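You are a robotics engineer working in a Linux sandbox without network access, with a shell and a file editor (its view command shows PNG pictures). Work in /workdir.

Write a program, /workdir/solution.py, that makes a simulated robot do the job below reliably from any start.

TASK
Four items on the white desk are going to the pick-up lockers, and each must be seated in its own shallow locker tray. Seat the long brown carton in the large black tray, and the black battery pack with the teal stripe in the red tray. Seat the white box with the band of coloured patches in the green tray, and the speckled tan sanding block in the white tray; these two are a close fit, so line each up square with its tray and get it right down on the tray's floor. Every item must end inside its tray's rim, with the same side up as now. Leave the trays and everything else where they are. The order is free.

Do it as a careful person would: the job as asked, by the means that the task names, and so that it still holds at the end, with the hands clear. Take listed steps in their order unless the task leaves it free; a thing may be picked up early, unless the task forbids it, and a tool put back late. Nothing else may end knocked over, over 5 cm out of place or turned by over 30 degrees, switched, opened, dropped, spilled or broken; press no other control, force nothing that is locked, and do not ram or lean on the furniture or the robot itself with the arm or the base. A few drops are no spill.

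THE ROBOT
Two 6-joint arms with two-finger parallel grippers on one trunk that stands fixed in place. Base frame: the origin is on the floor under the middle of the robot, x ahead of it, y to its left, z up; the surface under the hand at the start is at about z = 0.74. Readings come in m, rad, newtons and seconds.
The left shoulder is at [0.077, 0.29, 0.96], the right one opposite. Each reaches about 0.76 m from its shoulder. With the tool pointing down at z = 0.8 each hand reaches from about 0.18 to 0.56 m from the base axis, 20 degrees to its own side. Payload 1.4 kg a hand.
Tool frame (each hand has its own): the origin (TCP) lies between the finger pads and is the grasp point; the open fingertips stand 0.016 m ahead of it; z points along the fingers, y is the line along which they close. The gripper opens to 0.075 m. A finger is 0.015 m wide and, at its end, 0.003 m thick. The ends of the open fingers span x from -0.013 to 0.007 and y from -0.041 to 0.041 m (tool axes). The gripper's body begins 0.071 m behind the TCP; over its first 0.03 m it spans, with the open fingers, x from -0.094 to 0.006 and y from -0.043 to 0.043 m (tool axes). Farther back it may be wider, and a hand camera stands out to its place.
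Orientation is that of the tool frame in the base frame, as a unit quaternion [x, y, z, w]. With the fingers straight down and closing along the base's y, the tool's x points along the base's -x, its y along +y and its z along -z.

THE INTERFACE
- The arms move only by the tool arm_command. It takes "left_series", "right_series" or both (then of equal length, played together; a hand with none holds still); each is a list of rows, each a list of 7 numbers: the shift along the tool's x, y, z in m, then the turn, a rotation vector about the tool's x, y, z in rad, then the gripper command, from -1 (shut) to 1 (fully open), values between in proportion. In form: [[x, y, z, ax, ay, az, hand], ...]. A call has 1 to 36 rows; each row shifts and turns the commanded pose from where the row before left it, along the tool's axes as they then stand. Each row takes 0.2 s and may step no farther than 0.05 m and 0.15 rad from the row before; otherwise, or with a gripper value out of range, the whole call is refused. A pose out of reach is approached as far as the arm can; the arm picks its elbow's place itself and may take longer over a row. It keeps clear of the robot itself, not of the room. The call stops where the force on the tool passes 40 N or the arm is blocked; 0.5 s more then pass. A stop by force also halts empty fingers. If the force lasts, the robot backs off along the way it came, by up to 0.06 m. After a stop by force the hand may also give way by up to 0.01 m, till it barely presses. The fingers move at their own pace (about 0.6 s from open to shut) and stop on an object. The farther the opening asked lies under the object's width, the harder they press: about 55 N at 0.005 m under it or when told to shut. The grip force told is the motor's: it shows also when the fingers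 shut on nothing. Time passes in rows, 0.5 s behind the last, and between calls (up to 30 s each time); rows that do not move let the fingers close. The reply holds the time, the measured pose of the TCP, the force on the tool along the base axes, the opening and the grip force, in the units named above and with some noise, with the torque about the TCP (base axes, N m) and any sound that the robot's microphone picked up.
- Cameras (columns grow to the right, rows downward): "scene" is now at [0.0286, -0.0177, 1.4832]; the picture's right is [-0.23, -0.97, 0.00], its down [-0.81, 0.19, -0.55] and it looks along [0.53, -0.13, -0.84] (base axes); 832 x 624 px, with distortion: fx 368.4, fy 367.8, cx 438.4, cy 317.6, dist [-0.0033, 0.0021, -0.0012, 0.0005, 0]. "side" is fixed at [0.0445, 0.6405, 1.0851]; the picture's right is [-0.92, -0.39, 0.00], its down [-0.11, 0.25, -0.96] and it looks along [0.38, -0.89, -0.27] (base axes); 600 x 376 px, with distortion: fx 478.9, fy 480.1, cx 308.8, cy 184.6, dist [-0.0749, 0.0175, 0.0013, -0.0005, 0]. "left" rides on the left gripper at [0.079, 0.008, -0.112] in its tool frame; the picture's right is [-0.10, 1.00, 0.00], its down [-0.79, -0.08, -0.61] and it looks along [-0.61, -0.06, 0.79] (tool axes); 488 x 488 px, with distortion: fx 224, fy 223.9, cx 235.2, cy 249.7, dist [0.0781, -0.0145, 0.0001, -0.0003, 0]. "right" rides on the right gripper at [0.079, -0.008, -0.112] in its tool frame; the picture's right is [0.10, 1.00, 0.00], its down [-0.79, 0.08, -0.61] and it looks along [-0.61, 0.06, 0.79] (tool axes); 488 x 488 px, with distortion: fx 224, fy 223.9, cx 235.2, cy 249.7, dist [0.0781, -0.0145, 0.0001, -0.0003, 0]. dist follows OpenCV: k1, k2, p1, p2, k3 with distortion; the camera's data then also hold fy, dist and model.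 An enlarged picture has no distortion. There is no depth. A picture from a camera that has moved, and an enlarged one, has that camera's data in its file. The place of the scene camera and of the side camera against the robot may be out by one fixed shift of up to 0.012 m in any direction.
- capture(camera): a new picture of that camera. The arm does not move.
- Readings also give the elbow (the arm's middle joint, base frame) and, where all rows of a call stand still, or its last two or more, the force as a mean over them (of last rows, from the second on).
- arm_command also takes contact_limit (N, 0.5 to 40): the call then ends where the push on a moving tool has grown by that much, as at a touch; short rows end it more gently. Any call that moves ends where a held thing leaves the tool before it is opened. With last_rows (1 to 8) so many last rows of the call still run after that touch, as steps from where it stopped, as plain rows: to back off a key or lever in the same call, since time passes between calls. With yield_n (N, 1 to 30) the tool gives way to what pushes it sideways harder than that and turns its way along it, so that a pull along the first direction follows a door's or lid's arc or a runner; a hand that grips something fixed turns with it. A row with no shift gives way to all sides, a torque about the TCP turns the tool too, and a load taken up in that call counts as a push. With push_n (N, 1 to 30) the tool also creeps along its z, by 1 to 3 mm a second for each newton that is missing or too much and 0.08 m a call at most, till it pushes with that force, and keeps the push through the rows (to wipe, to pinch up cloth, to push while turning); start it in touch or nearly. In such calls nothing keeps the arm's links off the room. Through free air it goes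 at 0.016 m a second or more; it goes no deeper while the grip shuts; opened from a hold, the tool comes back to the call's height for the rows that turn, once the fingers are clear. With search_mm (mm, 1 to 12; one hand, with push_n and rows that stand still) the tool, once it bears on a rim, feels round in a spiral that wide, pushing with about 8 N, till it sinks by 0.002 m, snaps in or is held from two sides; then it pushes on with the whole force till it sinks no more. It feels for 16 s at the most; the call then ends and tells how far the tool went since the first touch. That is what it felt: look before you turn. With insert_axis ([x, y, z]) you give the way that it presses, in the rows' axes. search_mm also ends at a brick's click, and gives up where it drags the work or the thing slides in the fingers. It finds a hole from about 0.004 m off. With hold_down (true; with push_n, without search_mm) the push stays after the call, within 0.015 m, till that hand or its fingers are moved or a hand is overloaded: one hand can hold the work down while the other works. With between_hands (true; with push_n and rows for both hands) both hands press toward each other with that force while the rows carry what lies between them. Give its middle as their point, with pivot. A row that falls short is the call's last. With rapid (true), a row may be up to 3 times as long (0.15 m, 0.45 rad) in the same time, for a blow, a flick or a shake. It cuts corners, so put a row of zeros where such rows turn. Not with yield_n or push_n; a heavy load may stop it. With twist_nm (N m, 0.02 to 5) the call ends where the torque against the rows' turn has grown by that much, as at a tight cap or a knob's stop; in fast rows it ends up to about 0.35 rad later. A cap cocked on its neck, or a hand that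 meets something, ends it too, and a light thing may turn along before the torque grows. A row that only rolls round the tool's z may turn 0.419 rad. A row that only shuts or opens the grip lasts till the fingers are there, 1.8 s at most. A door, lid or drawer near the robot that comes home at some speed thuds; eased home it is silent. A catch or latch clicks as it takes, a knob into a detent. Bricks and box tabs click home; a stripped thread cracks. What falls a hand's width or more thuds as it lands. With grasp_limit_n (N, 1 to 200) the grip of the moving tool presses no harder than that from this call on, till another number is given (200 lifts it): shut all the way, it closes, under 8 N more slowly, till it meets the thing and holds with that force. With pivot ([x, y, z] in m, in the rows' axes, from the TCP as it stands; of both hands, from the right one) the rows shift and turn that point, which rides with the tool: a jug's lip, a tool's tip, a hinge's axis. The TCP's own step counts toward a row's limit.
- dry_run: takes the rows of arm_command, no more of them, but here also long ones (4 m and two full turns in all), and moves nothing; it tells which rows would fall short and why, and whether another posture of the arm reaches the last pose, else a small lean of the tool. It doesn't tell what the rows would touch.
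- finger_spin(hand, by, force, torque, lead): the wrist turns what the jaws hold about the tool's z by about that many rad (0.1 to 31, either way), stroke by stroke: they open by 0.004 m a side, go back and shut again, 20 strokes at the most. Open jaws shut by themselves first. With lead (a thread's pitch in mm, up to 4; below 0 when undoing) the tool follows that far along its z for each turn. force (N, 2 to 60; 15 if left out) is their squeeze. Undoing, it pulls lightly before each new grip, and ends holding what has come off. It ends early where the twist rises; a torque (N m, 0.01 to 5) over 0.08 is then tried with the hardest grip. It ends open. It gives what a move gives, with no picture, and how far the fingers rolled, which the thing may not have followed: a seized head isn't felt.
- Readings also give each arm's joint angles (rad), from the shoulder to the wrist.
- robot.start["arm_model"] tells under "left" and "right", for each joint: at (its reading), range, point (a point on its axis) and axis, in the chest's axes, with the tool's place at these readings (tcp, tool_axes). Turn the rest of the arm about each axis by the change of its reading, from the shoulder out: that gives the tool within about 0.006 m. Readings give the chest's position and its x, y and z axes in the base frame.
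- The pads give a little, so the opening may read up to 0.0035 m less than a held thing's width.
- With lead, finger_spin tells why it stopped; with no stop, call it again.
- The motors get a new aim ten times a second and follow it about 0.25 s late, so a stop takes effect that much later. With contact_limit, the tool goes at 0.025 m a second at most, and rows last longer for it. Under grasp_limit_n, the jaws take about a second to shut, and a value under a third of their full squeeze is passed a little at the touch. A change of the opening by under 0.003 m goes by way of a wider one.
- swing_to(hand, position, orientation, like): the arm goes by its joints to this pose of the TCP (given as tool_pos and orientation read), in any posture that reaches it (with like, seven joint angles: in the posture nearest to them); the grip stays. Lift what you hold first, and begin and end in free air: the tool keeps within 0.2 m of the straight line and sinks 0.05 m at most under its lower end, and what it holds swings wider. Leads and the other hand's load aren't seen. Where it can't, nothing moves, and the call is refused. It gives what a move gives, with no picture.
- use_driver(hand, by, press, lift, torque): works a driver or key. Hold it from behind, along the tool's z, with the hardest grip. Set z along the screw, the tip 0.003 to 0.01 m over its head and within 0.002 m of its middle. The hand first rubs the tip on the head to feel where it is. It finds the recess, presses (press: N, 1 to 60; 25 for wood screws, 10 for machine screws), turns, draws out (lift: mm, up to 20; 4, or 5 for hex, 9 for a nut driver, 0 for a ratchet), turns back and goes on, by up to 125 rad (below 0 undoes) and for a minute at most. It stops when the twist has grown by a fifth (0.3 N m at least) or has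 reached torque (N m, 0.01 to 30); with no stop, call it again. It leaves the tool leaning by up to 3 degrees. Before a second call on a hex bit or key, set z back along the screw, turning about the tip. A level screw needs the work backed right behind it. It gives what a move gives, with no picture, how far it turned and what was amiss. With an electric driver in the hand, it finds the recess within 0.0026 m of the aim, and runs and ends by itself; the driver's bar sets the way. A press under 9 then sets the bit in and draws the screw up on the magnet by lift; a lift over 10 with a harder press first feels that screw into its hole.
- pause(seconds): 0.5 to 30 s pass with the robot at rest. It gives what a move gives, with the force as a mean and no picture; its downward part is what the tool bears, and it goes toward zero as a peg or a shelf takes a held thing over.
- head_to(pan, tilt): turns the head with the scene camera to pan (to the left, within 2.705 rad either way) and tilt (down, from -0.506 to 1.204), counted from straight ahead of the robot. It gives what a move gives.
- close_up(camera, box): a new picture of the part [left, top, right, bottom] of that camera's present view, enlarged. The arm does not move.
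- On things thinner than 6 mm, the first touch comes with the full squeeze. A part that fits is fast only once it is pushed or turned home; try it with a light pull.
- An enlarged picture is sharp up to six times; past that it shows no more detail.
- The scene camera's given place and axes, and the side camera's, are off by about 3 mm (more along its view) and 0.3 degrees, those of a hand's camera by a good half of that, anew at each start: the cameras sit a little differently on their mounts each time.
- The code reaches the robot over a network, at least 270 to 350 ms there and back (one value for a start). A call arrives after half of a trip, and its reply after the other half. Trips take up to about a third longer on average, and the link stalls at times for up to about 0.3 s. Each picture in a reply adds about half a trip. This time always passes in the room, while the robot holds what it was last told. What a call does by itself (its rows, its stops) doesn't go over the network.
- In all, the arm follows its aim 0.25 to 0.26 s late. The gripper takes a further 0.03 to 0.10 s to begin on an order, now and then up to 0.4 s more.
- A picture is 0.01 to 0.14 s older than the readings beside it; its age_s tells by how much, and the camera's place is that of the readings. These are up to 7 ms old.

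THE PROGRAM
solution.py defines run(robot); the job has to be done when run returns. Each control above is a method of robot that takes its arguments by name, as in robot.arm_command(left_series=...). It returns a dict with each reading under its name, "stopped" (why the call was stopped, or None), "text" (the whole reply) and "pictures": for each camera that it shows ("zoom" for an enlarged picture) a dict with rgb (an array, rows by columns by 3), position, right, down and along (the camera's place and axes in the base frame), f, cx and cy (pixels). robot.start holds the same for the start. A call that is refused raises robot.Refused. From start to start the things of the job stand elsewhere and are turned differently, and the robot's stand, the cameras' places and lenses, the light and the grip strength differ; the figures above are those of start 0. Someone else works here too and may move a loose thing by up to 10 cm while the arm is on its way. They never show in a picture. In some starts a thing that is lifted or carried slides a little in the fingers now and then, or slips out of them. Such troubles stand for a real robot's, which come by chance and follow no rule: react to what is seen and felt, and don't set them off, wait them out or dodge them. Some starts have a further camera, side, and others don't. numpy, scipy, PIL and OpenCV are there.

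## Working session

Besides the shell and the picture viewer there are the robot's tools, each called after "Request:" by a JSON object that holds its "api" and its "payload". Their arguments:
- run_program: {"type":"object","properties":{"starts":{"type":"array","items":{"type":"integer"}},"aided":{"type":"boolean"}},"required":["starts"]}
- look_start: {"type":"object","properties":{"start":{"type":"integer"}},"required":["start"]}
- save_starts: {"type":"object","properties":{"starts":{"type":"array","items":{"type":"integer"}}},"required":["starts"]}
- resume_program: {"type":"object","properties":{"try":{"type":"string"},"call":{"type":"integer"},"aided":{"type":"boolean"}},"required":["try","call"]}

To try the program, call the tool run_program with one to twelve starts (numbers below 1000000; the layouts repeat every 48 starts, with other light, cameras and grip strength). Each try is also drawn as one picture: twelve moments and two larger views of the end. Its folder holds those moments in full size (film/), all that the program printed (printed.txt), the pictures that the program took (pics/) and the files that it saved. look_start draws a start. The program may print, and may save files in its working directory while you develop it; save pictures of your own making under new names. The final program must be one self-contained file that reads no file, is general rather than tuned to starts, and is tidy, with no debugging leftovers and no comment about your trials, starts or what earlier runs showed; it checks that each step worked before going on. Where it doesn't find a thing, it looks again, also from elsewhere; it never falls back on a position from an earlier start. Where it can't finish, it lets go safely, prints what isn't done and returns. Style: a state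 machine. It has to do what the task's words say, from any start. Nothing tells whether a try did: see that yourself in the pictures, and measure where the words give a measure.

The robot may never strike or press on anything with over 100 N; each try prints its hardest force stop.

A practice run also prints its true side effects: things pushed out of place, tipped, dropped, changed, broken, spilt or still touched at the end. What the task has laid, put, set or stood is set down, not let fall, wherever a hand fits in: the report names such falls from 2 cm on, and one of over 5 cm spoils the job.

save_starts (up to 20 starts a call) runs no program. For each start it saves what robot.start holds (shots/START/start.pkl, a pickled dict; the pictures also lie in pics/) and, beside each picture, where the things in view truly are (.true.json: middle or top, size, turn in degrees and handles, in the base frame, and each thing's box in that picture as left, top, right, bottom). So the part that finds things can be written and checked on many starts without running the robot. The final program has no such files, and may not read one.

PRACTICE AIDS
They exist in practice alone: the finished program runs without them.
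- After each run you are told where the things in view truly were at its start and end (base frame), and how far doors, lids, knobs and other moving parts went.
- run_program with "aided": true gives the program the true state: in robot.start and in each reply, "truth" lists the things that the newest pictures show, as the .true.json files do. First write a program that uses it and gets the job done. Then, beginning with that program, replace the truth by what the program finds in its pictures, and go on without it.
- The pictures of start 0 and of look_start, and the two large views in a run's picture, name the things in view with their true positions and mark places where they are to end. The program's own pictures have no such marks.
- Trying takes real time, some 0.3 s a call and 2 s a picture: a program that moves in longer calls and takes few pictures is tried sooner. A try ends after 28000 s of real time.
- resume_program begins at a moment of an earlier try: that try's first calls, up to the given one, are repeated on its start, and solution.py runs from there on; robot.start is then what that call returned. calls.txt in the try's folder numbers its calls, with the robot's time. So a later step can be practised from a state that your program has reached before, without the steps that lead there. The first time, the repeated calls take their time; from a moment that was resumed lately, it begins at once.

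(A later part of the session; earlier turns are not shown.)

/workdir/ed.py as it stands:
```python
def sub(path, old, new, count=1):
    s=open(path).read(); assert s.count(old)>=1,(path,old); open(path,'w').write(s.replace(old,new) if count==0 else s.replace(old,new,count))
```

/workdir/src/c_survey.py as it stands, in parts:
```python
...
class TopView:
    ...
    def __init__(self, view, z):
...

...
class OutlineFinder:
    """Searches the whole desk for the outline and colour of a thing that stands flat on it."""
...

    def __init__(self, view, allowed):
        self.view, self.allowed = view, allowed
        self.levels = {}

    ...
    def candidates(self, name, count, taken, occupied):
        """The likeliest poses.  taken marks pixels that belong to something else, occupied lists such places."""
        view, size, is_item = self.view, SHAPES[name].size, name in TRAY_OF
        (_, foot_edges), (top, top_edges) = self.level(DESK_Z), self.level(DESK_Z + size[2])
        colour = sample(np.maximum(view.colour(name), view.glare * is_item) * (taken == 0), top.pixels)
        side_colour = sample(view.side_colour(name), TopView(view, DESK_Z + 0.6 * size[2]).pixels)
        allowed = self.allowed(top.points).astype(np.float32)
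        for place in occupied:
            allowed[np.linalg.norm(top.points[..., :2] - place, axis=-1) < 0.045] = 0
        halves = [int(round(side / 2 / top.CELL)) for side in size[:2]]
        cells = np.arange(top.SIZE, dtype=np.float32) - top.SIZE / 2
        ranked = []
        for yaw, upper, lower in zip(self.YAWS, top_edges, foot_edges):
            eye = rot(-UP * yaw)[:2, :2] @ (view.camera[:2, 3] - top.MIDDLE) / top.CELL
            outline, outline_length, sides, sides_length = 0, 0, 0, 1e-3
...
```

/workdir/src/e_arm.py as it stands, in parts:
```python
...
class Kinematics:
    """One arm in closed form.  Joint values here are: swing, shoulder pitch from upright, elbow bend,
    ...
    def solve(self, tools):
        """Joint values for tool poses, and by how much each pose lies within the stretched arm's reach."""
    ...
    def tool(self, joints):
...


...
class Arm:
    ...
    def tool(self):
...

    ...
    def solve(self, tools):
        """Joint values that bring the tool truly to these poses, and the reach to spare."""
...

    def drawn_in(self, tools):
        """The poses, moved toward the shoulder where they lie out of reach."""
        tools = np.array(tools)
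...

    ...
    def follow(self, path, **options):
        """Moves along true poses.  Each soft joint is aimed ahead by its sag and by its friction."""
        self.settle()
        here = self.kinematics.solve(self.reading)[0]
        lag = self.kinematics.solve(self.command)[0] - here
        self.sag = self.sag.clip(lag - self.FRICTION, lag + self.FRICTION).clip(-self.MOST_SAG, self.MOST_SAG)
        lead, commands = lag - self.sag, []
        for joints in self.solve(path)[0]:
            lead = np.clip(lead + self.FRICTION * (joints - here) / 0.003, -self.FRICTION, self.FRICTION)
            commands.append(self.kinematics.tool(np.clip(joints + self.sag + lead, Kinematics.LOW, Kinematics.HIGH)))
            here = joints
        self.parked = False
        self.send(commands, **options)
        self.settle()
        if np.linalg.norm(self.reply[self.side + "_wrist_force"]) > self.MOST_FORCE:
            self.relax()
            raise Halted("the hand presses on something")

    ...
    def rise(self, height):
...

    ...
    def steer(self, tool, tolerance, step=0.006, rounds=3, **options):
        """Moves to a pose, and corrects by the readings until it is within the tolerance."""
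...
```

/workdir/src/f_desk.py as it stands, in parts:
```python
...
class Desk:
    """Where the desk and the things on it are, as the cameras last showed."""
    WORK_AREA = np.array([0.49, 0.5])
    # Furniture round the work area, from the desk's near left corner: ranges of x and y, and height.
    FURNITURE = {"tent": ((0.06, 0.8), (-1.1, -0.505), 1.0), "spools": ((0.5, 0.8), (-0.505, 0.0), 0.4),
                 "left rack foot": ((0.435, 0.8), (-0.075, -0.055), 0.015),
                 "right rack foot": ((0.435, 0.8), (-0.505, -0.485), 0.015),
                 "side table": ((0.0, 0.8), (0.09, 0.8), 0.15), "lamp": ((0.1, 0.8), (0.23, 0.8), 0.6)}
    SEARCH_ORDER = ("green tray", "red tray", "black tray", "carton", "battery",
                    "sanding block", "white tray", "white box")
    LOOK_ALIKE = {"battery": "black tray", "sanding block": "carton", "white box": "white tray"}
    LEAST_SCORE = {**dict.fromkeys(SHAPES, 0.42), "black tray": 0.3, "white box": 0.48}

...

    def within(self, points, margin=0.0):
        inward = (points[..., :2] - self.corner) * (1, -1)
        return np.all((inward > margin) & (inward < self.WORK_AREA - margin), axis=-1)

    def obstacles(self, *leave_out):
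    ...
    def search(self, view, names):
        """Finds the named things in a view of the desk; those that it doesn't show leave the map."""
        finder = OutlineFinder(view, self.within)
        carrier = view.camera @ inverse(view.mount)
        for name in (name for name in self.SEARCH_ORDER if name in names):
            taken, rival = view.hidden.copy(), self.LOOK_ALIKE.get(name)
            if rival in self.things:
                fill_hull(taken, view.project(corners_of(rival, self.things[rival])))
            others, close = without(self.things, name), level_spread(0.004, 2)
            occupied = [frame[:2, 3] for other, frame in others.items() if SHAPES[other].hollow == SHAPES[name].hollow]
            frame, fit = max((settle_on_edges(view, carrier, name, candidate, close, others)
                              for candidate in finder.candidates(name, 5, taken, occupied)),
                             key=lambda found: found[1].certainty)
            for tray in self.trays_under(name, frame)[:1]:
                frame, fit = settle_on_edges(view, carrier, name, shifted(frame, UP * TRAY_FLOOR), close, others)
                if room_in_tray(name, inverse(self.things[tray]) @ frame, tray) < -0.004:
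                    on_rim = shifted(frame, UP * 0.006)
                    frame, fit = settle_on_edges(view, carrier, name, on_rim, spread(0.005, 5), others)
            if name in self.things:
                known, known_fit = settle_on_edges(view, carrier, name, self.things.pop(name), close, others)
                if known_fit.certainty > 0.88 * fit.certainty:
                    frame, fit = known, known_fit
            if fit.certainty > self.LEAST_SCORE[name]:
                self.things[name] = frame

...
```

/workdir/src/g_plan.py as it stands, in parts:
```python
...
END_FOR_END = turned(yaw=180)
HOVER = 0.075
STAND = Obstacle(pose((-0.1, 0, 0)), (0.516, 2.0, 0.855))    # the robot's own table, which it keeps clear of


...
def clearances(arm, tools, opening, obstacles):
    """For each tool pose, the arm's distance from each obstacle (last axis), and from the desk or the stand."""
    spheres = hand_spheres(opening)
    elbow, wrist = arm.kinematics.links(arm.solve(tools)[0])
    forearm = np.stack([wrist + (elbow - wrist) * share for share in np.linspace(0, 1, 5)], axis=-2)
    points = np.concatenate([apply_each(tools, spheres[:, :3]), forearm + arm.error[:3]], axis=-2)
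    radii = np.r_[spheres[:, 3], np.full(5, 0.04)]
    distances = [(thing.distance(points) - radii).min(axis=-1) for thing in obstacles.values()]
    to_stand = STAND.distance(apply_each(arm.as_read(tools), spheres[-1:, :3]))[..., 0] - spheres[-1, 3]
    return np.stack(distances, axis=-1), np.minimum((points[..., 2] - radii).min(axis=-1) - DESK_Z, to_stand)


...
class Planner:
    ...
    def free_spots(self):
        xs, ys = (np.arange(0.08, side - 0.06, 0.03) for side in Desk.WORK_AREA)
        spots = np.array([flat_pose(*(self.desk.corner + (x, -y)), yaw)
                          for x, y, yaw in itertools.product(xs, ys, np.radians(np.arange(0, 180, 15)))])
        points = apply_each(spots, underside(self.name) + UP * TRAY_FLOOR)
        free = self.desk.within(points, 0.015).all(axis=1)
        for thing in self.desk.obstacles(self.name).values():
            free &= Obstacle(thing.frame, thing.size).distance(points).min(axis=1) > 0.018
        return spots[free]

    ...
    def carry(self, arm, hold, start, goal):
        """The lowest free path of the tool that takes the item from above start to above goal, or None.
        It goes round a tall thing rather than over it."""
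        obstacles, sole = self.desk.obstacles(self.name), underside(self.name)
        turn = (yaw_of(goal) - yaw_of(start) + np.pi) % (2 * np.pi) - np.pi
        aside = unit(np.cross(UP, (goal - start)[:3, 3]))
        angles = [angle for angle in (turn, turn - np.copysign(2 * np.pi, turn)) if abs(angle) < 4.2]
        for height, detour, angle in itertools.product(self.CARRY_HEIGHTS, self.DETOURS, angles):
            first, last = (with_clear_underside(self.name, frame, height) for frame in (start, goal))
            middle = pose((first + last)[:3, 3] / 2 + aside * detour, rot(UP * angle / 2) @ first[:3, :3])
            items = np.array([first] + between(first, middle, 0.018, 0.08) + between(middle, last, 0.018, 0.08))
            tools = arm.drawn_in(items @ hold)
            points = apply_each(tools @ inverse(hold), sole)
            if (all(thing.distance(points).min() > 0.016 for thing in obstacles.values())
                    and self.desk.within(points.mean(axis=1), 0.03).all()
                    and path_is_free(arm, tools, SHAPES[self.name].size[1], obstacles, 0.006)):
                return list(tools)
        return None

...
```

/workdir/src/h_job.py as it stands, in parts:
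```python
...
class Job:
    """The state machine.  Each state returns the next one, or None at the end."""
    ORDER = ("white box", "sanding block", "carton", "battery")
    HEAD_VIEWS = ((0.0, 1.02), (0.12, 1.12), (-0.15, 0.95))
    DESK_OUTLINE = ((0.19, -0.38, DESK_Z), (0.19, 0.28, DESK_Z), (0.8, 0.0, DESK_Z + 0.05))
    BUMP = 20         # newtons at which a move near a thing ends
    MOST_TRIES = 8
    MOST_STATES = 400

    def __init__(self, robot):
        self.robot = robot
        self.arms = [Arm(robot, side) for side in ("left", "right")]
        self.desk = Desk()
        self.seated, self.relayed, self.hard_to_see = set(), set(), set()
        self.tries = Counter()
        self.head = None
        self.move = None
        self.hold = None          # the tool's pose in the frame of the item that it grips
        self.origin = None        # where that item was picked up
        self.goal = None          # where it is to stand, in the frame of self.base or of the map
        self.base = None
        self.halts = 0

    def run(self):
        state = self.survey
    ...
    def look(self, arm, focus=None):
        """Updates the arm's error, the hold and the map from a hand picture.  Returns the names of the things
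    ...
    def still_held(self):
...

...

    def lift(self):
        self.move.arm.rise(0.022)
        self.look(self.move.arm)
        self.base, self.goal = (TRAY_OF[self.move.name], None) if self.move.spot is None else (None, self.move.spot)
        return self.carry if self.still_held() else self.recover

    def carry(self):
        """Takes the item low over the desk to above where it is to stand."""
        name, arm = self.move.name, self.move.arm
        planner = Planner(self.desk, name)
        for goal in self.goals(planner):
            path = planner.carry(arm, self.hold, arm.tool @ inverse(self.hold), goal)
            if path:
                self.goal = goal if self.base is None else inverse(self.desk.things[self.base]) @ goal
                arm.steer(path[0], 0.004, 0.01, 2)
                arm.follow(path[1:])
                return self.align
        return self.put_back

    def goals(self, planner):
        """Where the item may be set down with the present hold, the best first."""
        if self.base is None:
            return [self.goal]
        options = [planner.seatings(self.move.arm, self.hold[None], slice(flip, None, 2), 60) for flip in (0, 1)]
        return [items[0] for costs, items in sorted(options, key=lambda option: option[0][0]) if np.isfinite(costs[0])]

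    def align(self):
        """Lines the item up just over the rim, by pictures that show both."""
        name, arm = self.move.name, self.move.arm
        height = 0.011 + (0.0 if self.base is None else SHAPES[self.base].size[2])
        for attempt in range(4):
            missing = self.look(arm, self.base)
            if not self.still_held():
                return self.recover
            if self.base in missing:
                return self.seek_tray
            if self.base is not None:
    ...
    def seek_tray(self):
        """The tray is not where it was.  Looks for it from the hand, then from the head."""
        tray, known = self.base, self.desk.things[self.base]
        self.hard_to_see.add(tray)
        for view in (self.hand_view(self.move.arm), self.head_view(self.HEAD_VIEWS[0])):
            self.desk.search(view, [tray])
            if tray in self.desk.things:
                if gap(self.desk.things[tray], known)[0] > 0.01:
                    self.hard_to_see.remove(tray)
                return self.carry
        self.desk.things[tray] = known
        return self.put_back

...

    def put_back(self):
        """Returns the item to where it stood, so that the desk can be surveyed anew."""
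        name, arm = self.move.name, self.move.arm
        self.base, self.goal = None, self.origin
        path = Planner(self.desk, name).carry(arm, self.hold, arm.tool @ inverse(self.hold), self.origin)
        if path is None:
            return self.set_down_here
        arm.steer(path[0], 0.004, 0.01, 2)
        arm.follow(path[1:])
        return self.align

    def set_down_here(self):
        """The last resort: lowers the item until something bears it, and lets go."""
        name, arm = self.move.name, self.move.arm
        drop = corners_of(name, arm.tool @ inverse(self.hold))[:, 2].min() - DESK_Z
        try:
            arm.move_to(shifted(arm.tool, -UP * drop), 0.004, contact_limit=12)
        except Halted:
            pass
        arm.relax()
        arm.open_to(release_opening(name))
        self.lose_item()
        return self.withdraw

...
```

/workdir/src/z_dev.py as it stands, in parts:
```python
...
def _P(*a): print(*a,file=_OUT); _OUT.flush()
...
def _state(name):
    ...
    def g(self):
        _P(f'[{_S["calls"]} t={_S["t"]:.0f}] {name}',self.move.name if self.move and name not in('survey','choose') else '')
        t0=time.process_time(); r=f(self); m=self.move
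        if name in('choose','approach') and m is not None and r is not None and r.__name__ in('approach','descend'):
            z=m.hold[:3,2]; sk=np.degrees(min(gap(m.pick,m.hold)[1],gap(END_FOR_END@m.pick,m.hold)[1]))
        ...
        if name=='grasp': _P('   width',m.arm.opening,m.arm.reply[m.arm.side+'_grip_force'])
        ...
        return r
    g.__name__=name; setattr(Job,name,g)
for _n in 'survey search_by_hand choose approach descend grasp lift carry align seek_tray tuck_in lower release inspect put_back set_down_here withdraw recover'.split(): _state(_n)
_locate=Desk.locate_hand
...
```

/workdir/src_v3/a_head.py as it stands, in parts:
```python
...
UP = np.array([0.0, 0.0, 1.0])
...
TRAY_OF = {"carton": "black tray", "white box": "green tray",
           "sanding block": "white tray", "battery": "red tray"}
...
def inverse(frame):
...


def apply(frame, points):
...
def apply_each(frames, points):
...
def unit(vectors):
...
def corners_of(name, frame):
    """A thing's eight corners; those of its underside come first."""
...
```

```bash
cd /workdir && python - <<'EOF'
from ed import sub
sub('src/e_arm.py','''        lead, commands = lag - self.sag, []
        for joints in self.solve(path)[0]:
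            lead = np.clip(lead + self.FRICTION * (joints - here) / 0.003, -self.FRICTION, self.FRICTION)
            commands.append(self.kinematics.tool(np.clip(joints + self.sag + lead, Kinematics.LOW, Kinematics.HIGH)))
            here = joints
''','''        lead, commands, pace = lag - self.sag, [], 0.03 if self.grip < 0 else 0.09
        for station in self.solve(path)[0]:
            lead = np.clip(lead + self.FRICTION * (station - here) / 0.003, -self.FRICTION, self.FRICTION)
            commands += [self.kinematics.tool(np.clip(joints + self.sag + lead, Kinematics.LOW, Kinematics.HIGH))
                         for joints in np.linspace(here, station, 2 + int(np.abs(station - here)[1:4].max() / pace))[1:]]
            here = station
''')
sub('src/e_arm.py','''        """Moves along true poses.  Each soft joint is aimed ahead by its sag and by its friction."""''','''        """Moves along true poses.  Each soft joint is aimed ahead by its sag and by its friction,
        and turns slowly under a load, so that the tool doesn't dip."""''')
sub('src/g_plan.py','''    forearm = np.stack([wrist + (elbow - wrist) * share for share in np.linspace(0, 1, 5)], axis=-2)
    points = np.concatenate([apply_each(tools, spheres[:, :3]), forearm + arm.error[:3]], axis=-2)
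    radii = np.r_[spheres[:, 3], np.full(5, 0.04)]
''','''    forearm = np.linspace(wrist + arm.error[:3], elbow, len(FOREARM_RADII), axis=-2)
    points = np.concatenate([apply_each(tools, spheres[:, :3]), forearm], axis=-2)
    radii = np.r_[spheres[:, 3], FOREARM_RADII]
''')
sub('src/g_plan.py','''HOVER = 0.075
''','''HOVER = 0.075
FOREARM_RADII = (0.04, 0.044, 0.048, 0.053, 0.058, 0.058, 0.058, 0.058, 0.058)    # from the wrist to the elbow
''')
sub('src/f_desk.py','"tent": ((0.06, 0.8)','"tent": ((0.068, 0.8)')
sub('src/f_desk.py','''    def within(self, points, margin=0.0):
        inward = (points[..., :2] - self.corner) * (1, -1)
        return np.all((inward > margin) & (inward < self.WORK_AREA - margin), axis=-1)
''','''    def inset(self, points):
        """How far points lie inside the work area."""
        inward = (points[..., :2] - self.corner) * (1, -1)
        return np.minimum(inward, self.WORK_AREA - inward).min(axis=-1)
''')
sub('src/f_desk.py','OutlineFinder(view, self.within)','OutlineFinder(view, self.inset)')
sub('src/c_survey.py','''    def __init__(self, view, allowed):
        self.view, self.allowed = view, allowed
''','''    def __init__(self, view, inset):
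        self.view, self.inset = view, inset
''')
sub('src/c_survey.py','self.allowed(top.points).astype(np.float32)','(self.inset(top.points) > 0).astype(np.float32)')
sub('src/g_plan.py','self.desk.within(points, 0.015).all(axis=1)','self.desk.inset(points).min(axis=1) > 0.015')
sub('src/g_plan.py','''                    and self.desk.within(points.mean(axis=1), 0.03).all()
''','''                    and self.desk.inset(items[:, :3, 3]).min() > inset
''')
sub('src/g_plan.py','''        aside = unit(np.cross(UP, (goal - start)[:3, 3]))
''','''        aside = unit(np.cross(UP, (goal - start)[:3, 3]))
        inset = min(0.03, *self.desk.inset(np.array([start, goal])[:, :3, 3]) - 0.001)
''')
J='src/h_job.py'
s=open(J).read(); i=s.index('    def lift(self):'); j=s.index('    def goals(self')
s=s[:i]+'''    def lift(self):
        self.move.arm.rise(0.022)
        self.look(self.move.arm)
        self.base, self.goal = (TRAY_OF[self.move.name], None) if self.move.spot is None else (None, self.move.spot)
        return self.route if self.still_held() else self.recover

    def route(self):
        """Plans a low way to above where the item is to stand, and brings the item to its beginning."""
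        name, arm = self.move.name, self.move.arm
        planner = Planner(self.desk, name)
        for goal in self.goals(planner):
            path = planner.carry(arm, self.hold, arm.tool @ inverse(self.hold), goal)
            if path:
                if self.base is not None:
                    self.goal = inverse(self.desk.things[self.base]) @ goal
                self.path, self.planned_hold = path[1:], self.hold
                arm.steer(path[0], 0.004, 0.01, 2)
                return self.carry
        return self.set_down_here if self.goal is self.origin else self.put_back

    def carry(self):
        """Takes the item one stride on, then looks whether it has slid in the fingers."""
        arm, corners = self.move.arm, corners_of(self.move.name, inverse(self.planned_hold))
        ways = np.linalg.norm(apply_each(np.array(self.path), corners) - apply(arm.tool, corners), axis=2).max(axis=1)
        count = max(1, int(np.sum(np.maximum.accumulate(ways) < self.STRIDE)))
        arm.follow(arm.drawn_in(self.path[:count]))
        del self.path[:count]
        if not self.path:
            return self.align
        self.look(arm)
        if not self.still_held():
            return self.recover
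        sunk = apply(arm.tool, corners)[:, 2].min() - corners_of(self.move.name, arm.tool @ inverse(self.hold))[:, 2].min()
        return self.route if sunk > 0.006 else self.carry

'''+s[j:]
i=s.index('    def put_back(self):'); j=s.index('    def set_down_here')
s=s[:i]+'''    def put_back(self):
        """Returns the item to where it stood, so that the desk can be surveyed anew."""
        self.base, self.goal = None, self.origin
        return self.route

'''+s[j:]
s=s.replace('''                    self.hard_to_see.remove(tray)
                return self.carry
''','''                    self.hard_to_see.remove(tray)
                return self.route
''').replace('''    MOST_STATES = 400
''','''    MOST_STATES = 900
''').replace('''    MOST_TRIES = 8
''','''    STRIDE = 0.04     # how far an item is carried between two looks
    MOST_TRIES = 8
''').replace('''        self.halts = 0

    def run''','''        self.path = None          # the tool's poses on the rest of the way there
        self.planned_hold = None
        self.halts = 0

    def run''')
open(J,'w').write(s)
sub('src/z_dev.py','grasp lift carry align','grasp lift route carry align')
sub('src/z_dev.py','''        _P(f'[{_S["calls"]}''','''        if name!='carry': _P(f'[{_S["calls"]}''')
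EOF
cat p1.py | head -30; grep -n "within" *.py | grep -v solution; grep -v '^left\|^right' runs/011_start7/out.txt | cut -c1-210 | awk '/plan battery/{f=1} f{print; n++} n>16{exit}'
```

```text
from dev import *
import sys
class R: pass
for s in range(20):
    r=R(); r.start=pickle.load(open(f'shots/{s}/start.pkl','rb')); arms=[Arm(r,h) for h in('left','right')]
    T=shot_truth(s); d=Desk(); d.things=dict(T)
    nominal={0:(0,0),1:(.05,.05),2:(.05,.05),3:(.05,.1),4:(.05,0),5:(.1,0),6:(0,0),7:(.05,0),8:(.05,0),9:(.05,.05),10:(.05,0),11:(.1,.05),12:(.05,.05),13:(0,.05),14:(.05,.05),15:(0,0),16:(.05,.05),17:(.05,0),18:(0,0),19:(.05,0)}[s]
    d.corner=np.array([.242,.151])+nominal
    o=f'{s:2d} '; t0=time.time()
    for n in('white box','sanding block','carton','battery'):
        o+=n[-5:]+':'
        for leg in range(3):
            P=Planner(d,n); m=P.best_move(arms,arms,relay=leg==0)
            if m is None: o+=' NONE'; break
            z=m.hold[:3,2]; sk=np.degrees(min(gap(m.pick,m.hold)[1],gap(END_FOR_END@m.pick,m.hold)[1]))
            o+=f' {m.arm.side[0]}{np.degrees(np.arctan2(z[0],-z[2])):.0f}/{m.hold[0,3]*1000:.0f}/s{sk:.0f}/r{m.arm.solve(d.things[n]@m.pick)[1]*1000:.0f} c{m.cost:.0f}'
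            if m.spot is None: d.things[n]=P.seatings(m.arm,m.hold[None])[1][0]; d.things[n]=flat_pose(*d.things[n][:2,3],yaw_of(d.things[n]),.744); break
            d.things[n]=m.spot; o+=' >'
        o+=' | '
    print(o,f'{time.time()-t0:.0f}s',flush=True)
d1.py:12:    D=Desk(); D.corner=e['corner']; F=OutlineFinder(v,D.within)
   plan battery right lean 50 along -30 z 39 skew 20 spare 12 cost 24.2 
[183 t=301] approach battery
        mv 30 [ 457.6  143.5 -215.8] miss [ 1.9 -7.1  4.5]mm [ 0.1 -0.6 -0.4]d sag [-0.9  0.   0.2  0.   0.5 -0.3] F [-6.6, -0.4, 0.6]
   look#32 q=0.57 err [12.6 -6.7 -2.8]mm [-0.3  2.4 -2.5]d reay:0.50/64 bary:0.69/66
      lag [-0.3  1.  -9.3] F [-6.6, -0.4, 0.6] w 0.075
        mv 2 [-3.1 11.9  1.2] miss [-2.4 -1.1 -9. ]mm [0.3 1.  0.2]d sag [-0.2  1.  -1.1  0.2  0.5 -0.3] F [1.1, 0.0, -1.5]
   plan battery right lean 45 along -30 z 39 skew 20 spare 15 cost 21.5 
[189 t=319] descend battery
        mv 3 [  2.4   1.1 -15.4] miss [ 1.1 -0.1  3.8]mm [ 0.1 -0.2  0.1]d sag [-0.   0.4 -1.1  0.2  0.1 -0.2] F [0.9, -0.8, 0.1]
   look#33 q=0.54 err [12.2 -8.4 -2.8]mm [-0.3  2.  -2.7]d reay:0.51/65 bary:0.63/52
      lag [2.4 1.9 4.4] F [0.9, -0.8, 0.1] w 0.075
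        mv 1 [-0.3  2.2 -3.8] miss [ 1.4 -0.6  1. ]mm [-0.1 -0.4 -0. ]d sag [ 0.   0.2  0.1 -0.6 -0.1 -0. ] F [1.4, -0.5, 0.9]
        mv 9 [ -1.4   0.6 -51.6] miss [18.8  6.7 38.1]mm [ 1.8 -5.9  0.8]d sag [ 0.1  0.2  0.  -0.3 -0.1  0.1] F [0.4, 0.2, 6.6]
        mv 8 [-18.8  -6.7 -38.1] miss [18.6  9.5 35.4]mm [ 2.7 -6.   1.1]d sag [ 0.1  2.2  1.5  1.8 -1.4  0.1] F [1.1, -0.8, 10.1]
   look#34 q=0.53 err [11.4 -8.   0.4]mm [-0.3  2.1 -3.3]d reay:0.37/43 bary:0.53/58
      lag [-43.9 -14.4 -81.8] F [1.1, -0.8, 10.1] w 0.0748
   STOPPED 201 stopped in row 8 (right hand): the arm was blocked (hand on something outside); the commanded pose is now the measured one t: 338.6
```

```bash
cd /workdir && ls && wc -l src/*.py && cat build.sh
```

```text
build.sh
c1.py
d1.py
d2.py
d3.py
d4.py
d5.py
dev.py
ed.py
exp1.py
exp2.py
explib.py
fr.py
g1.py
hand_fits.pkl
kin.py
p1.py
p2.py
pics
r1.py
rl.py
rs.py
runs
s2.py
shots
solution.py
src
src_v1
src_v2
src_v3
st.py
start0
sv.py
t1.py
t2.py
t3.py
t4.py
t5.py
tab.py
util.py
v
  141 src/a_head.py
  365 src/b_vision.py
  104 src/c_survey.py
   39 src/d_hand.py
  215 src/e_arm.py
  154 src/f_desk.py
  234 src/g_plan.py
  413 src/h_job.py
   78 src/z_dev.py
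 1743 total
#!/bin/bash
cd /workdir
if [ "$1" = final ]; then cat src/[a-y]_*.py > solution.py; else cat src/[a-z]_*.py > solution.py; fi
python -c "import ast;ast.parse(open('solution.py').read())" && wc -l solution.py
```

```bash
cd /workdir && cat src/a_head.py src/b_vision.py
```

```text
"""Seat four items in their locker trays.

The head camera maps the desk.  A hand camera, matched against that map, tells where the hand
and the item in it truly are, and the arm is steered by it.  A state machine moves one item at
a time and ends only when a last survey shows every item seated.
"""
import itertools
from collections import Counter
from dataclasses import dataclass

import cv2
import numpy as np
from scipy.spatial.transform import Rotation

DESK_Z = 0.74
TRAY_WALL = 0.003
TRAY_FLOOR = 0.004
UP = np.array([0.0, 0.0, 1.0])


@dataclass(frozen=True)
class Shape:
    """Length, width and height of a thing, the radii of its upright, upper and lower edges, how far its
    colour tells it from its surroundings (0 to 1), and the heights of lines that run round its sides."""
    size: tuple
    corner: float
    upper: float
    lower: float
    distinct: float
    hollow: bool = False
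    lines: tuple = ()


SHAPES = {
    "carton": Shape((0.160, 0.058, 0.052), 0.0007, 0.0007, 0.0005, 0.4),
    "battery": Shape((0.080, 0.056, 0.050), 0.006, 0.0055, 0.0055, 0.15, lines=(0.0345, 0.0435)),
    "white box": Shape((0.100, 0.060, 0.045), 0.0012, 0.0012, 0.0012, 0.0),
    "sanding block": Shape((0.110, 0.062, 0.030), 0.0025, 0.0025, 0.0025, 0.2),
    "black tray": Shape((0.200, 0.110, 0.020), 0.008, 0.0014, 0.005, 0.5, True),
    "red tray": Shape((0.120, 0.080, 0.016), 0.008, 0.0014, 0.005, 0.5, True),
    "green tray": Shape((0.120, 0.080, 0.016), 0.008, 0.0014, 0.005, 0.5, True),
    "white tray": Shape((0.120, 0.080, 0.016), 0.008, 0.0007, 0.0035, 0.0, True),
}
TRAY_OF = {"carton": "black tray", "white box": "green tray",
           "sanding block": "white tray", "battery": "red tray"}
CLOSE_FITS = ("white box", "sanding block")
SQUEEZE = {"carton": 20, "white box": 28, "sanding block": 40, "battery": 45}    # newtons


# ---------------------------------------------------------------- poses (4 x 4 matrices)

def rot(vector):
    return Rotation.from_rotvec(vector).as_matrix()


def rotvec(matrix):
    return Rotation.from_matrix(matrix).as_rotvec()


def pose(position=(0, 0, 0), axes=None):
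    result = np.eye(4)
    result[:3, 3] = position
    if axes is not None:
        result[:3, :3] = axes
    return result


def turned(roll=0.0, pitch=0.0, yaw=0.0):
    """A turn given in degrees: pitch about y, then roll about x, then yaw about z."""
    return pose(axes=Rotation.from_euler("yxz", (pitch, roll, yaw), degrees=True).as_matrix())


def flat_pose(x, y, yaw, z=DESK_Z):
    return pose((x, y, z), rot(UP * yaw))


def inverse(frame):
    axes = frame[:3, :3].T
    return pose(-axes @ frame[:3, 3], axes)


def apply(frame, points):
    return np.asarray(points) @ frame[:3, :3].T + frame[:3, 3]


def apply_each(frames, points):
    return points @ np.swapaxes(frames[..., :3, :3], -1, -2) + frames[..., None, :3, 3]


def shifted(frame, shift):
    return pose(frame[:3, 3] + shift, frame[:3, :3])


def nudged(frame, step):
    """The frame shifted by step[:3] and turned about its origin by step[3:], in the outer axes."""
    return pose(frame[:3, 3] + step[:3], rot(step[3:]) @ frame[:3, :3])


def offset(frame, origin):
    """The step that nudges origin onto frame."""
    return np.r_[frame[:3, 3] - origin[:3, 3], rotvec(frame[:3, :3] @ origin[:3, :3].T)]


def gap(frame, other):
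    """The distance and the angle between two frames."""
    return np.linalg.norm(offset(frame, other).reshape(2, 3), axis=1)


def between(start, end, shift, turn):
    """Poses from start (left out) to end, in steps no longer than given."""
    count = max(1, int(np.ceil(max(gap(start, end) / (shift, turn)))))
    return [nudged(start, offset(end, start) * k / count) for k in range(1, count + 1)]


def yaw_of(frame):
    return np.arctan2(frame[1, 0], frame[0, 0])


def fold(angle):
    """The angle between two unsigned directions, from -90 to 90 degrees."""
    return (angle + np.pi / 2) % np.pi - np.pi / 2


def spread(shift, turn_degrees):
    """Standard deviations of a pose: three of its place and three of its turn."""
    return np.r_[np.broadcast_to(shift, 3), np.radians(np.broadcast_to(turn_degrees, 3))]


def unit(vectors):
    return vectors / np.maximum(np.linalg.norm(vectors, axis=-1, keepdims=True), 1e-12)


def corners_of(name, frame):
    """A thing's eight corners; those of its underside come first."""
    corners = np.array([(x, y, z) for z in (0, 1) for x in (-0.5, 0.5) for y in (-0.5, 0.5)])
    return apply(frame, corners * SHAPES[name].size)


def without(things, *names):
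    return {name: frame for name, frame in things.items() if name not in names}


# ---------------------------------------------------------------- pictures and edge models

class View:
    """An enlarged picture with its camera; the camera's x, y, z are right, down and along.
    mount is the camera's pose on what carries it."""

    def __init__(self, picture, mount=None):
        self.mount = pose() if mount is None else mount
        self.rgb = np.ascontiguousarray(picture["rgb"]).astype(np.float32)
        self.smooth = cv2.GaussianBlur(self.rgb, (0, 0), 0.8)
        self.focal = float(picture["f"])
        self.centre = np.array([picture["cx"], picture["cy"]], float)
        axes = np.column_stack([picture["right"], picture["down"], picture["along"]])
        self.camera = pose(picture["position"], Rotation.from_matrix(axes).as_matrix())
        self.hidden = np.zeros(self.rgb.shape[:2], np.uint8)
        brightest = np.maximum(np.percentile(self.smooth[::2, ::2, :2], 99.5, axis=(0, 1)), 200)
        self.glare = np.all(self.smooth[..., :2] > brightest - 12, axis=2).astype(np.float32)
        self._colours = {}

    def project(self, points, camera=None):
        camera = self.camera if camera is None else camera
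        local = (np.asarray(points) - camera[:3, 3]) @ camera[:3, :3]
        return self.centre + self.focal * local[..., :2] / np.maximum(local[..., 2:], 1e-3)

    def shows(self, pixels, border=3):
        height, width = self.hidden.shape
        u, v = np.rint(pixels).astype(int).T
        inside = (u >= border) & (u < width - border) & (v >= border) & (v < height - border)
        return inside & (self.hidden[np.clip(v, 0, height - 1), np.clip(u, 0, width - 1)] == 0)

    def colour(self, name):
        """How much each pixel looks like the named thing, from 0 to 1."""
        if not self._colours:
            self._colours = colour_maps(cv2.GaussianBlur(self.rgb, (0, 0), 1.5))
        return self._colours[name]

    def side_colour(self, name):
        """The same for an item's sides, which keep their colour where glare bleaches its top."""
        return self.colour("carton") if name in ("carton", "sanding block") else 1 - self.colour("carton")


def ramp(values, low, high):
    return np.clip((values - low) / (high - low), 0, 1).astype(np.float32)


def colour_maps(rgb):
    """Colour likelihoods.  The light's tint is taken, for each brightness, from the pale pixels."""
    top = rgb.max(axis=2)
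    pale = rgb.min(axis=2) > 0.72 * top
    levels, tints = [], []
    for level in range(60, 256, 15):
        band = rgb[::2, ::2][(pale & (np.abs(top - level) < 12))[::2, ::2]]
        if len(band) > 150:
            levels.append(level)
            tints.append(np.median(band / band.max(axis=1, keepdims=True), axis=0))
    if levels:
        rgb = rgb / np.dstack([np.interp(top, levels, channel) for channel in np.transpose(tints)])
    red, green, blue = np.moveaxis(rgb.astype(np.float32), 2, 0)
    top = rgb.max(axis=2) + 8
    vivid = 1 - (rgb.min(axis=2) + 8) / top
    warmth = (red - blue) / top
    yellowish = ramp((green - blue) / (np.abs(red - blue) + 3), 0.15, 0.3) * ramp(red - green, -4, 2)
    white = ramp(vivid, 0.3, 0.15) * ramp(top, 50, 80) * ramp(red - blue, 30, 15)
    teal = ramp((np.minimum(green, blue * 1.25) - red) / top, 0.1, 0.25) * ramp((green - blue) / top, -0.1, 0)
    return {
        "carton": yellowish * ramp(warmth, 0.25, 0.4),
        "sanding block": yellowish * ramp(red - blue, 5, 14) * ramp(top, 90, 140),
        "battery": np.maximum(ramp(top, 200, 140) * ramp(vivid, 0.45, 0.3), teal),
        "white box": white,
        "black tray": ramp(top, 85, 55) * ramp(vivid, 0.5, 0.35),
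        "red tray": ramp((red - np.maximum(green, blue)) / top, 0.4, 0.55),
        "green tray": ramp((green - np.maximum(red, blue)) / top, 0.15, 0.3),
        "white tray": white,
    }


def sample(image, pixels):
    grid = np.asarray(pixels, np.float32).reshape(-1, pixels.shape[-2], 2)
    values = cv2.remap(image, grid, None, cv2.INTER_LINEAR, borderMode=cv2.BORDER_REPLICATE)
    return values.reshape(pixels.shape[:-1] + image.shape[2:])


class EdgeModel:
    """Short pieces of a thing's edges, about the middle of its underside."""
    PIECE = 0.007

    def __init__(self, shape):
        half, height = np.array(shape.size[:2]) / 2, shape.size[2]
        walls = []
        for axis, sign in itertools.product((0, 1), (-1, 1)):
            out = sign * np.eye(3)[axis]
            walls.append((out * half[axis], np.eye(3)[1 - axis] * (half[1 - axis] - shape.corner - 0.001), out))
        if shape.corner > 0.005:
            for angle in np.radians(np.arange(22.5, 360, 45)):
                out = np.array([np.cos(angle), np.sin(angle), 0])
                centre = np.sign(out) * np.r_[half - shape.corner, 0]
                walls.append((centre + out * shape.corner * 0.98, np.cross(UP, out) * shape.corner * 0.35, out))
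        edges = []
        for foot, reach, out in walls:
            edges.append((foot + UP * height, reach, UP, out, shape.upper, True))
            edges.append((foot, reach, -UP, out, shape.lower, True))
            edges += [(foot + UP * z, reach, out, out, 0.0, False) for z in shape.lines]
            if shape.hollow:
                edges.append((foot - out * TRAY_WALL + UP * height, reach, UP, -out, shape.upper, False))
        if not shape.hollow:
            for x, y in itertools.product((-1, 1), repeat=2):
                edges.append(((x * half[0], y * half[1], height / 2), UP * (height / 2 - shape.upper - 0.001),
                              (x, 0, 0), (0, y, 0), shape.corner, True))
        rows = []
        for middle, reach, *rest in edges:
            count = max(1, round(2 * np.linalg.norm(reach) / self.PIECE))
            rows += [np.hstack([middle + reach * ((2 * k + 1) / count - 1), reach / count, *rest])
                     for k in range(count)]
        self.point, self.half_piece, self.face_a, self.face_b, self.radius, outer = np.split(
            np.array(rows), [3, 6, 9, 12, 13], axis=1)
        self.distinct = outer[:, 0] * shape.distinct
        grid = np.array(list(itertools.product(np.linspace(-0.8, 0.8, 7), np.linspace(-0.75, 0.75, 5))))
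        self.top = np.c_[grid * half, np.full(len(grid), TRAY_FLOOR if shape.hollow else height)]
        self.sides, self.side_normals = np.stack([(foot + along * reach + UP * 0.7 * height, out)
                                                  for foot, reach, out in walls[:4]
                                                  for along in np.linspace(-0.8, 0.8, 9)], axis=1)

    def seen_from(self, eye):
        """Which pieces face the eye, where their rounded edges appear, how crisp they are,
        and how surely the thing's colour ends at them."""
        sight = unit(eye - self.point)
        a = np.sum(sight * self.face_a, axis=1, keepdims=True)
        b = np.sum(sight * self.face_b, axis=1, keepdims=True)
        crease = (a > 0) & (b > 0)
        normal = unit(np.where(crease, self.face_a + self.face_b, np.abs(b) * self.face_a + np.abs(a) * self.face_b))
        points = self.point + self.radius * (normal - self.face_a - self.face_b)
        crisp = np.where(crease, 1 / (1 + (self.radius / 0.002) ** 2), 1.0)
        return (np.maximum(a, b) > 0.06)[:, 0], points, crisp[:, 0], self.distinct * ~crease[:, 0]


MODELS = {name: EdgeModel(shape) for name, shape in SHAPES.items()}


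def solids(name):
    """The boxes (low corner, high corner) that make up a thing."""
    length, width, height = SHAPES[name].size
    x, y, w = length / 2, width / 2, TRAY_WALL
    if not SHAPES[name].hollow:
        return [((-x, -y, 0), (x, y, height))]
    return [((-x, -y, 0), (w - x, y, height)), ((x - w, -y, 0), (x, y, height)),
            ((-x, -y, 0), (x, w - y, height)), ((-x, y - w, 0), (x, y, height))]


def covered(points, eye, things):
    """Which points lie behind one of the things (name: pose), seen from the eye."""
    result = np.zeros(len(points), bool)
    for name, frame in things.items():
        local = inverse(frame)
        start, end = apply(local, points), apply(local, eye)
        way = np.where(np.abs(end - start) < 1e-9, 1e-9, end - start)
        grow = 0.0 if SHAPES[name].hollow else 0.0008
        for low, high in solids(name):
            a, b = (np.array(low) - grow - start) / way, (np.array(high) + grow - start) / way
            near, far = np.minimum(a, b).max(axis=1), np.maximum(a, b).min(axis=1)
            result |= (near < far) & (far > 0) & (near < 1)
    return result


class Pieces:
    """The edge pieces of some things (name: pose) that a view shows, and the picture's edges beside them."""

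    def __init__(self, view, camera, things, occluders):
        parts = []
        everything = {**occluders, **things}
        for index, (name, frame) in enumerate(things.items()):
            model = MODELS[name]
            keep, points, crisp, distinct = model.seen_from(apply(inverse(frame), camera[:3, 3]))
            world = apply(frame, points)
            first, last = (view.project(apply(frame, points + s * model.half_piece), camera) for s in (-1, 1))
            keep &= view.shows(first) & view.shows(last) & (np.linalg.norm(last - first, axis=1) > 2)
            keep &= (world - camera[:3, 3]) @ camera[:3, 2] > 0.02
            if keep.any():
                keep &= ~covered(world, camera[:3, 3], without(everything, name))
            normal = unit(last - first) @ np.array([[0.0, 1.0], [-1.0, 0.0]])
            middle = view.project(apply(frame, UP * SHAPES[name].size[2] / 2), camera)
            normal *= np.where(np.sum(normal * (first - middle), axis=1, keepdims=True) < 0, -1, 1)
            parts.append([part[keep] for part in (np.full(len(keep), index), points, world, crisp, distinct,
                                                  (last - first) / 2, normal)])
        (self.owner, self.points, self.world, self.crisp, self.distinct,
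         self.tangent, self.normal) = map(np.concatenate, zip(*parts))
        self.pixels = view.project(self.world, camera)
        self.view, self.names = view, list(things)
        self.places = self.strength = None

    def __len__(self):
        return len(self.points)

    def search(self, reach):
        """Finds the edges within reach pixels across each piece: their places and strengths."""
        across = np.arange(-reach - 4, reach + 5, dtype=float)
        along = np.linspace(-1, 1, 7)
        grid = (self.pixels[:, None, None] + along[:, None, None] * self.tangent[:, None, None]
                + across[:, None] * self.normal[:, None, None])
        profile = sample(self.view.smooth, grid).mean(axis=1)
        slope = (profile[:, 2:] - profile[:, :-2]) / 2
        size = np.sqrt(np.mean(slope ** 2, axis=2))
        sharp = np.sqrt(np.mean((slope[:, 3:-3] - (slope[:, :-6] + slope[:, 6:]) / 2) ** 2, axis=2))
        before, here, after = size[:, 2:-4], size[:, 3:-3], size[:, 4:-2]
        contrast = np.minimum(here, sharp) * ((here > before) & (here >= after))
        strength = contrast ** 2 / (contrast ** 2 + 1.0) * (0.55 + 0.45 * contrast / (contrast + 8))
        for index in np.unique(self.owner[self.distinct > 0]):
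            own = self.owner == index
            colour = sample(self.view.colour(self.names[index]), grid[own, 3])
            ends_here = ramp(colour[:, 1:-7] - colour[:, 7:-1], 0.0, 0.5)
            strength[own] *= 1 - self.distinct[own, None] * (1 - ends_here)
        places = across[4:-4] + np.clip((after - before) / (2 * (2 * here - before - after) + 1e-6), -0.5, 0.5)
        best = np.argsort(-strength, axis=1)[:, :10]
        self.places = np.take_along_axis(places, best, 1)
        self.strength = np.take_along_axis(strength, best, 1)

    def slopes(self, world, camera, origin):
        """Pixels that each piece moves across itself for a nudge of its thing about the origin."""
        local = apply(inverse(camera), world)
        depth = local[:, 2:]
        slope = np.c_[self.normal, -np.sum(self.normal * local[:, :2] / depth, axis=1)]
        slope = slope * self.view.focal / depth @ camera[:3, :3].T
        return np.c_[slope, np.cross(world - origin, slope)]


@dataclass
class Guess:
    """A pose to be refined, with the pose expected beforehand and its spread."""
    pose: np.ndarray
    spread: np.ndarray
    prior: np.ndarray = None

    def __post_init__(self):
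        if self.prior is None:
            self.prior = self.pose


FIXED = spread(1e-6, 1e-4)


def best_step(pieces, slopes, deviation):
    """An annealed random search for the nudge that puts the most pieces on strong edges."""
    random = np.random.default_rng(0)
    typical = np.sqrt(np.mean((slopes * deviation) ** 2) * 6)
    reach = int(np.clip(3 * typical, 6, 50))
    pieces.search(reach)
    ticks = np.arange(-reach - 2, reach + 2.25, 0.5)
    steps = random.normal(size=(2500, 6)) * deviation
    steps[0] = 0
    rows = np.arange(len(pieces))
    for width in np.geomspace(max(1.5, typical / 4), 1.1, 5):
        nearness = np.exp(-0.5 * ((ticks[:, None] - pieces.places[:, None]) / width) ** 2)
        table = ((pieces.strength[:, None] ** 2 * nearness).max(axis=2) * pieces.crisp[:, None]).astype(np.float32)
        table[:, [0, -1]] = 0
        columns = np.clip((steps @ slopes.T - ticks[0]) * 2 + 0.5, 0, len(ticks) - 1).astype(int)
        score = table[rows, columns].mean(axis=1) - 0.002 * np.sum((steps / deviation) ** 2, axis=1)
        parents = steps[np.argsort(-score)[:50]]
        firmness = slopes.T @ slopes / len(pieces) / (0.5 * width) ** 2 + np.diag(4 / deviation ** 2)
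        scatter = np.linalg.inv(np.linalg.cholesky(firmness))
        steps = np.vstack([parents, np.repeat(parents, 24, axis=0) + random.normal(size=(1200, 6)) @ scatter])
    return parents[0]


def seek_thing(view, camera, name, frame, deviation, occluders):
    pieces = Pieces(view, camera, {name: frame}, occluders)
    if len(pieces) < 6:
        return frame
    return nudged(frame, best_step(pieces, pieces.slopes(pieces.world, camera, frame[:3, 3]), deviation))


def seek_carrier(view, carrier, deviation, things, occluders):
    camera = carrier @ view.mount
    pieces = Pieces(view, camera, things, occluders)
    if len(pieces) < 6:
        return carrier
    return nudged(carrier, best_step(pieces, -pieces.slopes(pieces.world, camera, carrier[:3, 3]), deviation))


def fit_edges(view, carrier, guesses, occluders, widths=(1.6, 1.0)):
    """Refines the guesses for the camera's carrier and the things together, in place, until the things'
    edges lie on those of the picture.  widths: the blur (pixels) allowed in each round."""
    unknowns = [carrier] + list(guesses.values())
    stiffness = np.concatenate([1 / guess.spread ** 2 for guess in unknowns])
    for width in widths:
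        things = {name: guess.pose for name, guess in guesses.items()}
        pieces = Pieces(view, carrier.pose @ view.mount, things, occluders)
        if not len(pieces):
            return
        pieces.search(int(2.5 * width + 2))
        for _ in range(4):
            camera = carrier.pose @ view.mount
            frames = np.array([guess.pose for guess in unknowns[1:]])[pieces.owner]
            world = np.einsum("nij,nj->ni", frames[:, :3, :3], pieces.points) + frames[:, :3, 3]
            moved = np.sum((view.project(world, camera) - pieces.pixels) * pieces.normal, axis=1)
            misses = pieces.places - moved[:, None]
            odds = pieces.strength ** 2 * np.exp(-0.5 * (misses / width) ** 2)
            total = odds.sum(axis=1) + 1e-12
            weight = pieces.crisp * total / (total + 0.08) / (width ** 2 + 0.5)
            rows = np.zeros((len(pieces), len(unknowns), 6))
            rows[:, 0] = -pieces.slopes(world, camera, carrier.pose[:3, 3])
            rows[np.arange(len(pieces)), pieces.owner + 1] = pieces.slopes(world, camera, frames[:, :3, 3])
            rows = rows.reshape(len(pieces), -1)
            pull = stiffness * np.concatenate([offset(guess.prior, guess.pose) for guess in unknowns])
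            pull += rows.T @ (weight * (odds * misses).sum(axis=1) / total)
            steps = np.linalg.solve(np.diag(stiffness) + rows.T @ (rows * weight[:, None]), pull)
            for guess, step in zip(unknowns, steps.reshape(-1, 6)):
                guess.pose = nudged(guess.pose, step)


@dataclass
class Match:
    """How well a thing fits a picture: the shares of its edges and of its colour that are found,
    and how many of its edge pieces are in sight."""
    edges: float
    colour: float
    count: float

    @property
    def score(self):
        return self.edges * min(1.0, 0.4 + self.colour)

    @property
    def certainty(self):
        return self.score * min(1.0, self.count / 25)


def match(view, camera, name, frame, occluders):
    pieces, model, eye = Pieces(view, camera, {name: frame}, occluders), MODELS[name], camera[:3, 3]
    if len(pieces) < 4:
        return Match(0.0, 0.0, 0.0)
    pieces.search(4)
    found = (pieces.strength * np.exp(-0.5 * (pieces.places / 1.3) ** 2)).max(axis=1)

    def share(colour, points, facing=True):
        world = apply(frame, points)
        pixels = view.project(world, camera)
        free = facing & view.shows(pixels) & ~covered(world, eye, without(occluders, name))
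        free &= sample(view.glare, pixels) < 0.5
        return sample(colour, pixels[free]).mean() if free.sum() > 4 else 1.0

    filled = any(TRAY_OF.get(item) == name and np.linalg.norm((place - frame)[:2, 3]) < 0.03
                 for item, place in occluders.items())
    colour, weights = 1.0 if filled else share(view.colour(name), model.top), pieces.crisp
    if name in TRAY_OF:
        facing = np.sum(unit(apply(inverse(frame), eye) - model.sides) * model.side_normals, axis=1) > 0.2
        colour = min(colour, share(view.side_colour(name), model.sides, facing))
        bleached = np.minimum(*(sample(view.glare, pieces.pixels + way * pieces.normal) for way in (-4, 4)))
        weights = weights * (1 - 0.65 * bleached)
    return Match(float(np.average(found, weights=weights)), float(colour), float(weights.sum()))


def settle_on_edges(view, carrier, name, frame, deviation, occluders):
    """The best pose of one thing near the given one, and how well it fits."""
    camera = carrier @ view.mount
    guess = Guess(seek_thing(view, camera, name, frame, deviation, occluders), 2 * deviation, frame)
    fit_edges(view, Guess(carrier, FIXED), {name: guess}, occluders)
    return guess.pose, match(view, camera, name, guess.pose, occluders)


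def level_spread(shift, turn_degrees):
    return spread((shift, shift, 1e-6), (1e-4, 1e-4, turn_degrees))


def fill_hull(mask, pixels):
    cv2.fillConvexPoly(mask, cv2.convexHull(np.rint(np.clip(pixels, -5000, 5000)).astype(np.int32)), 1)
```

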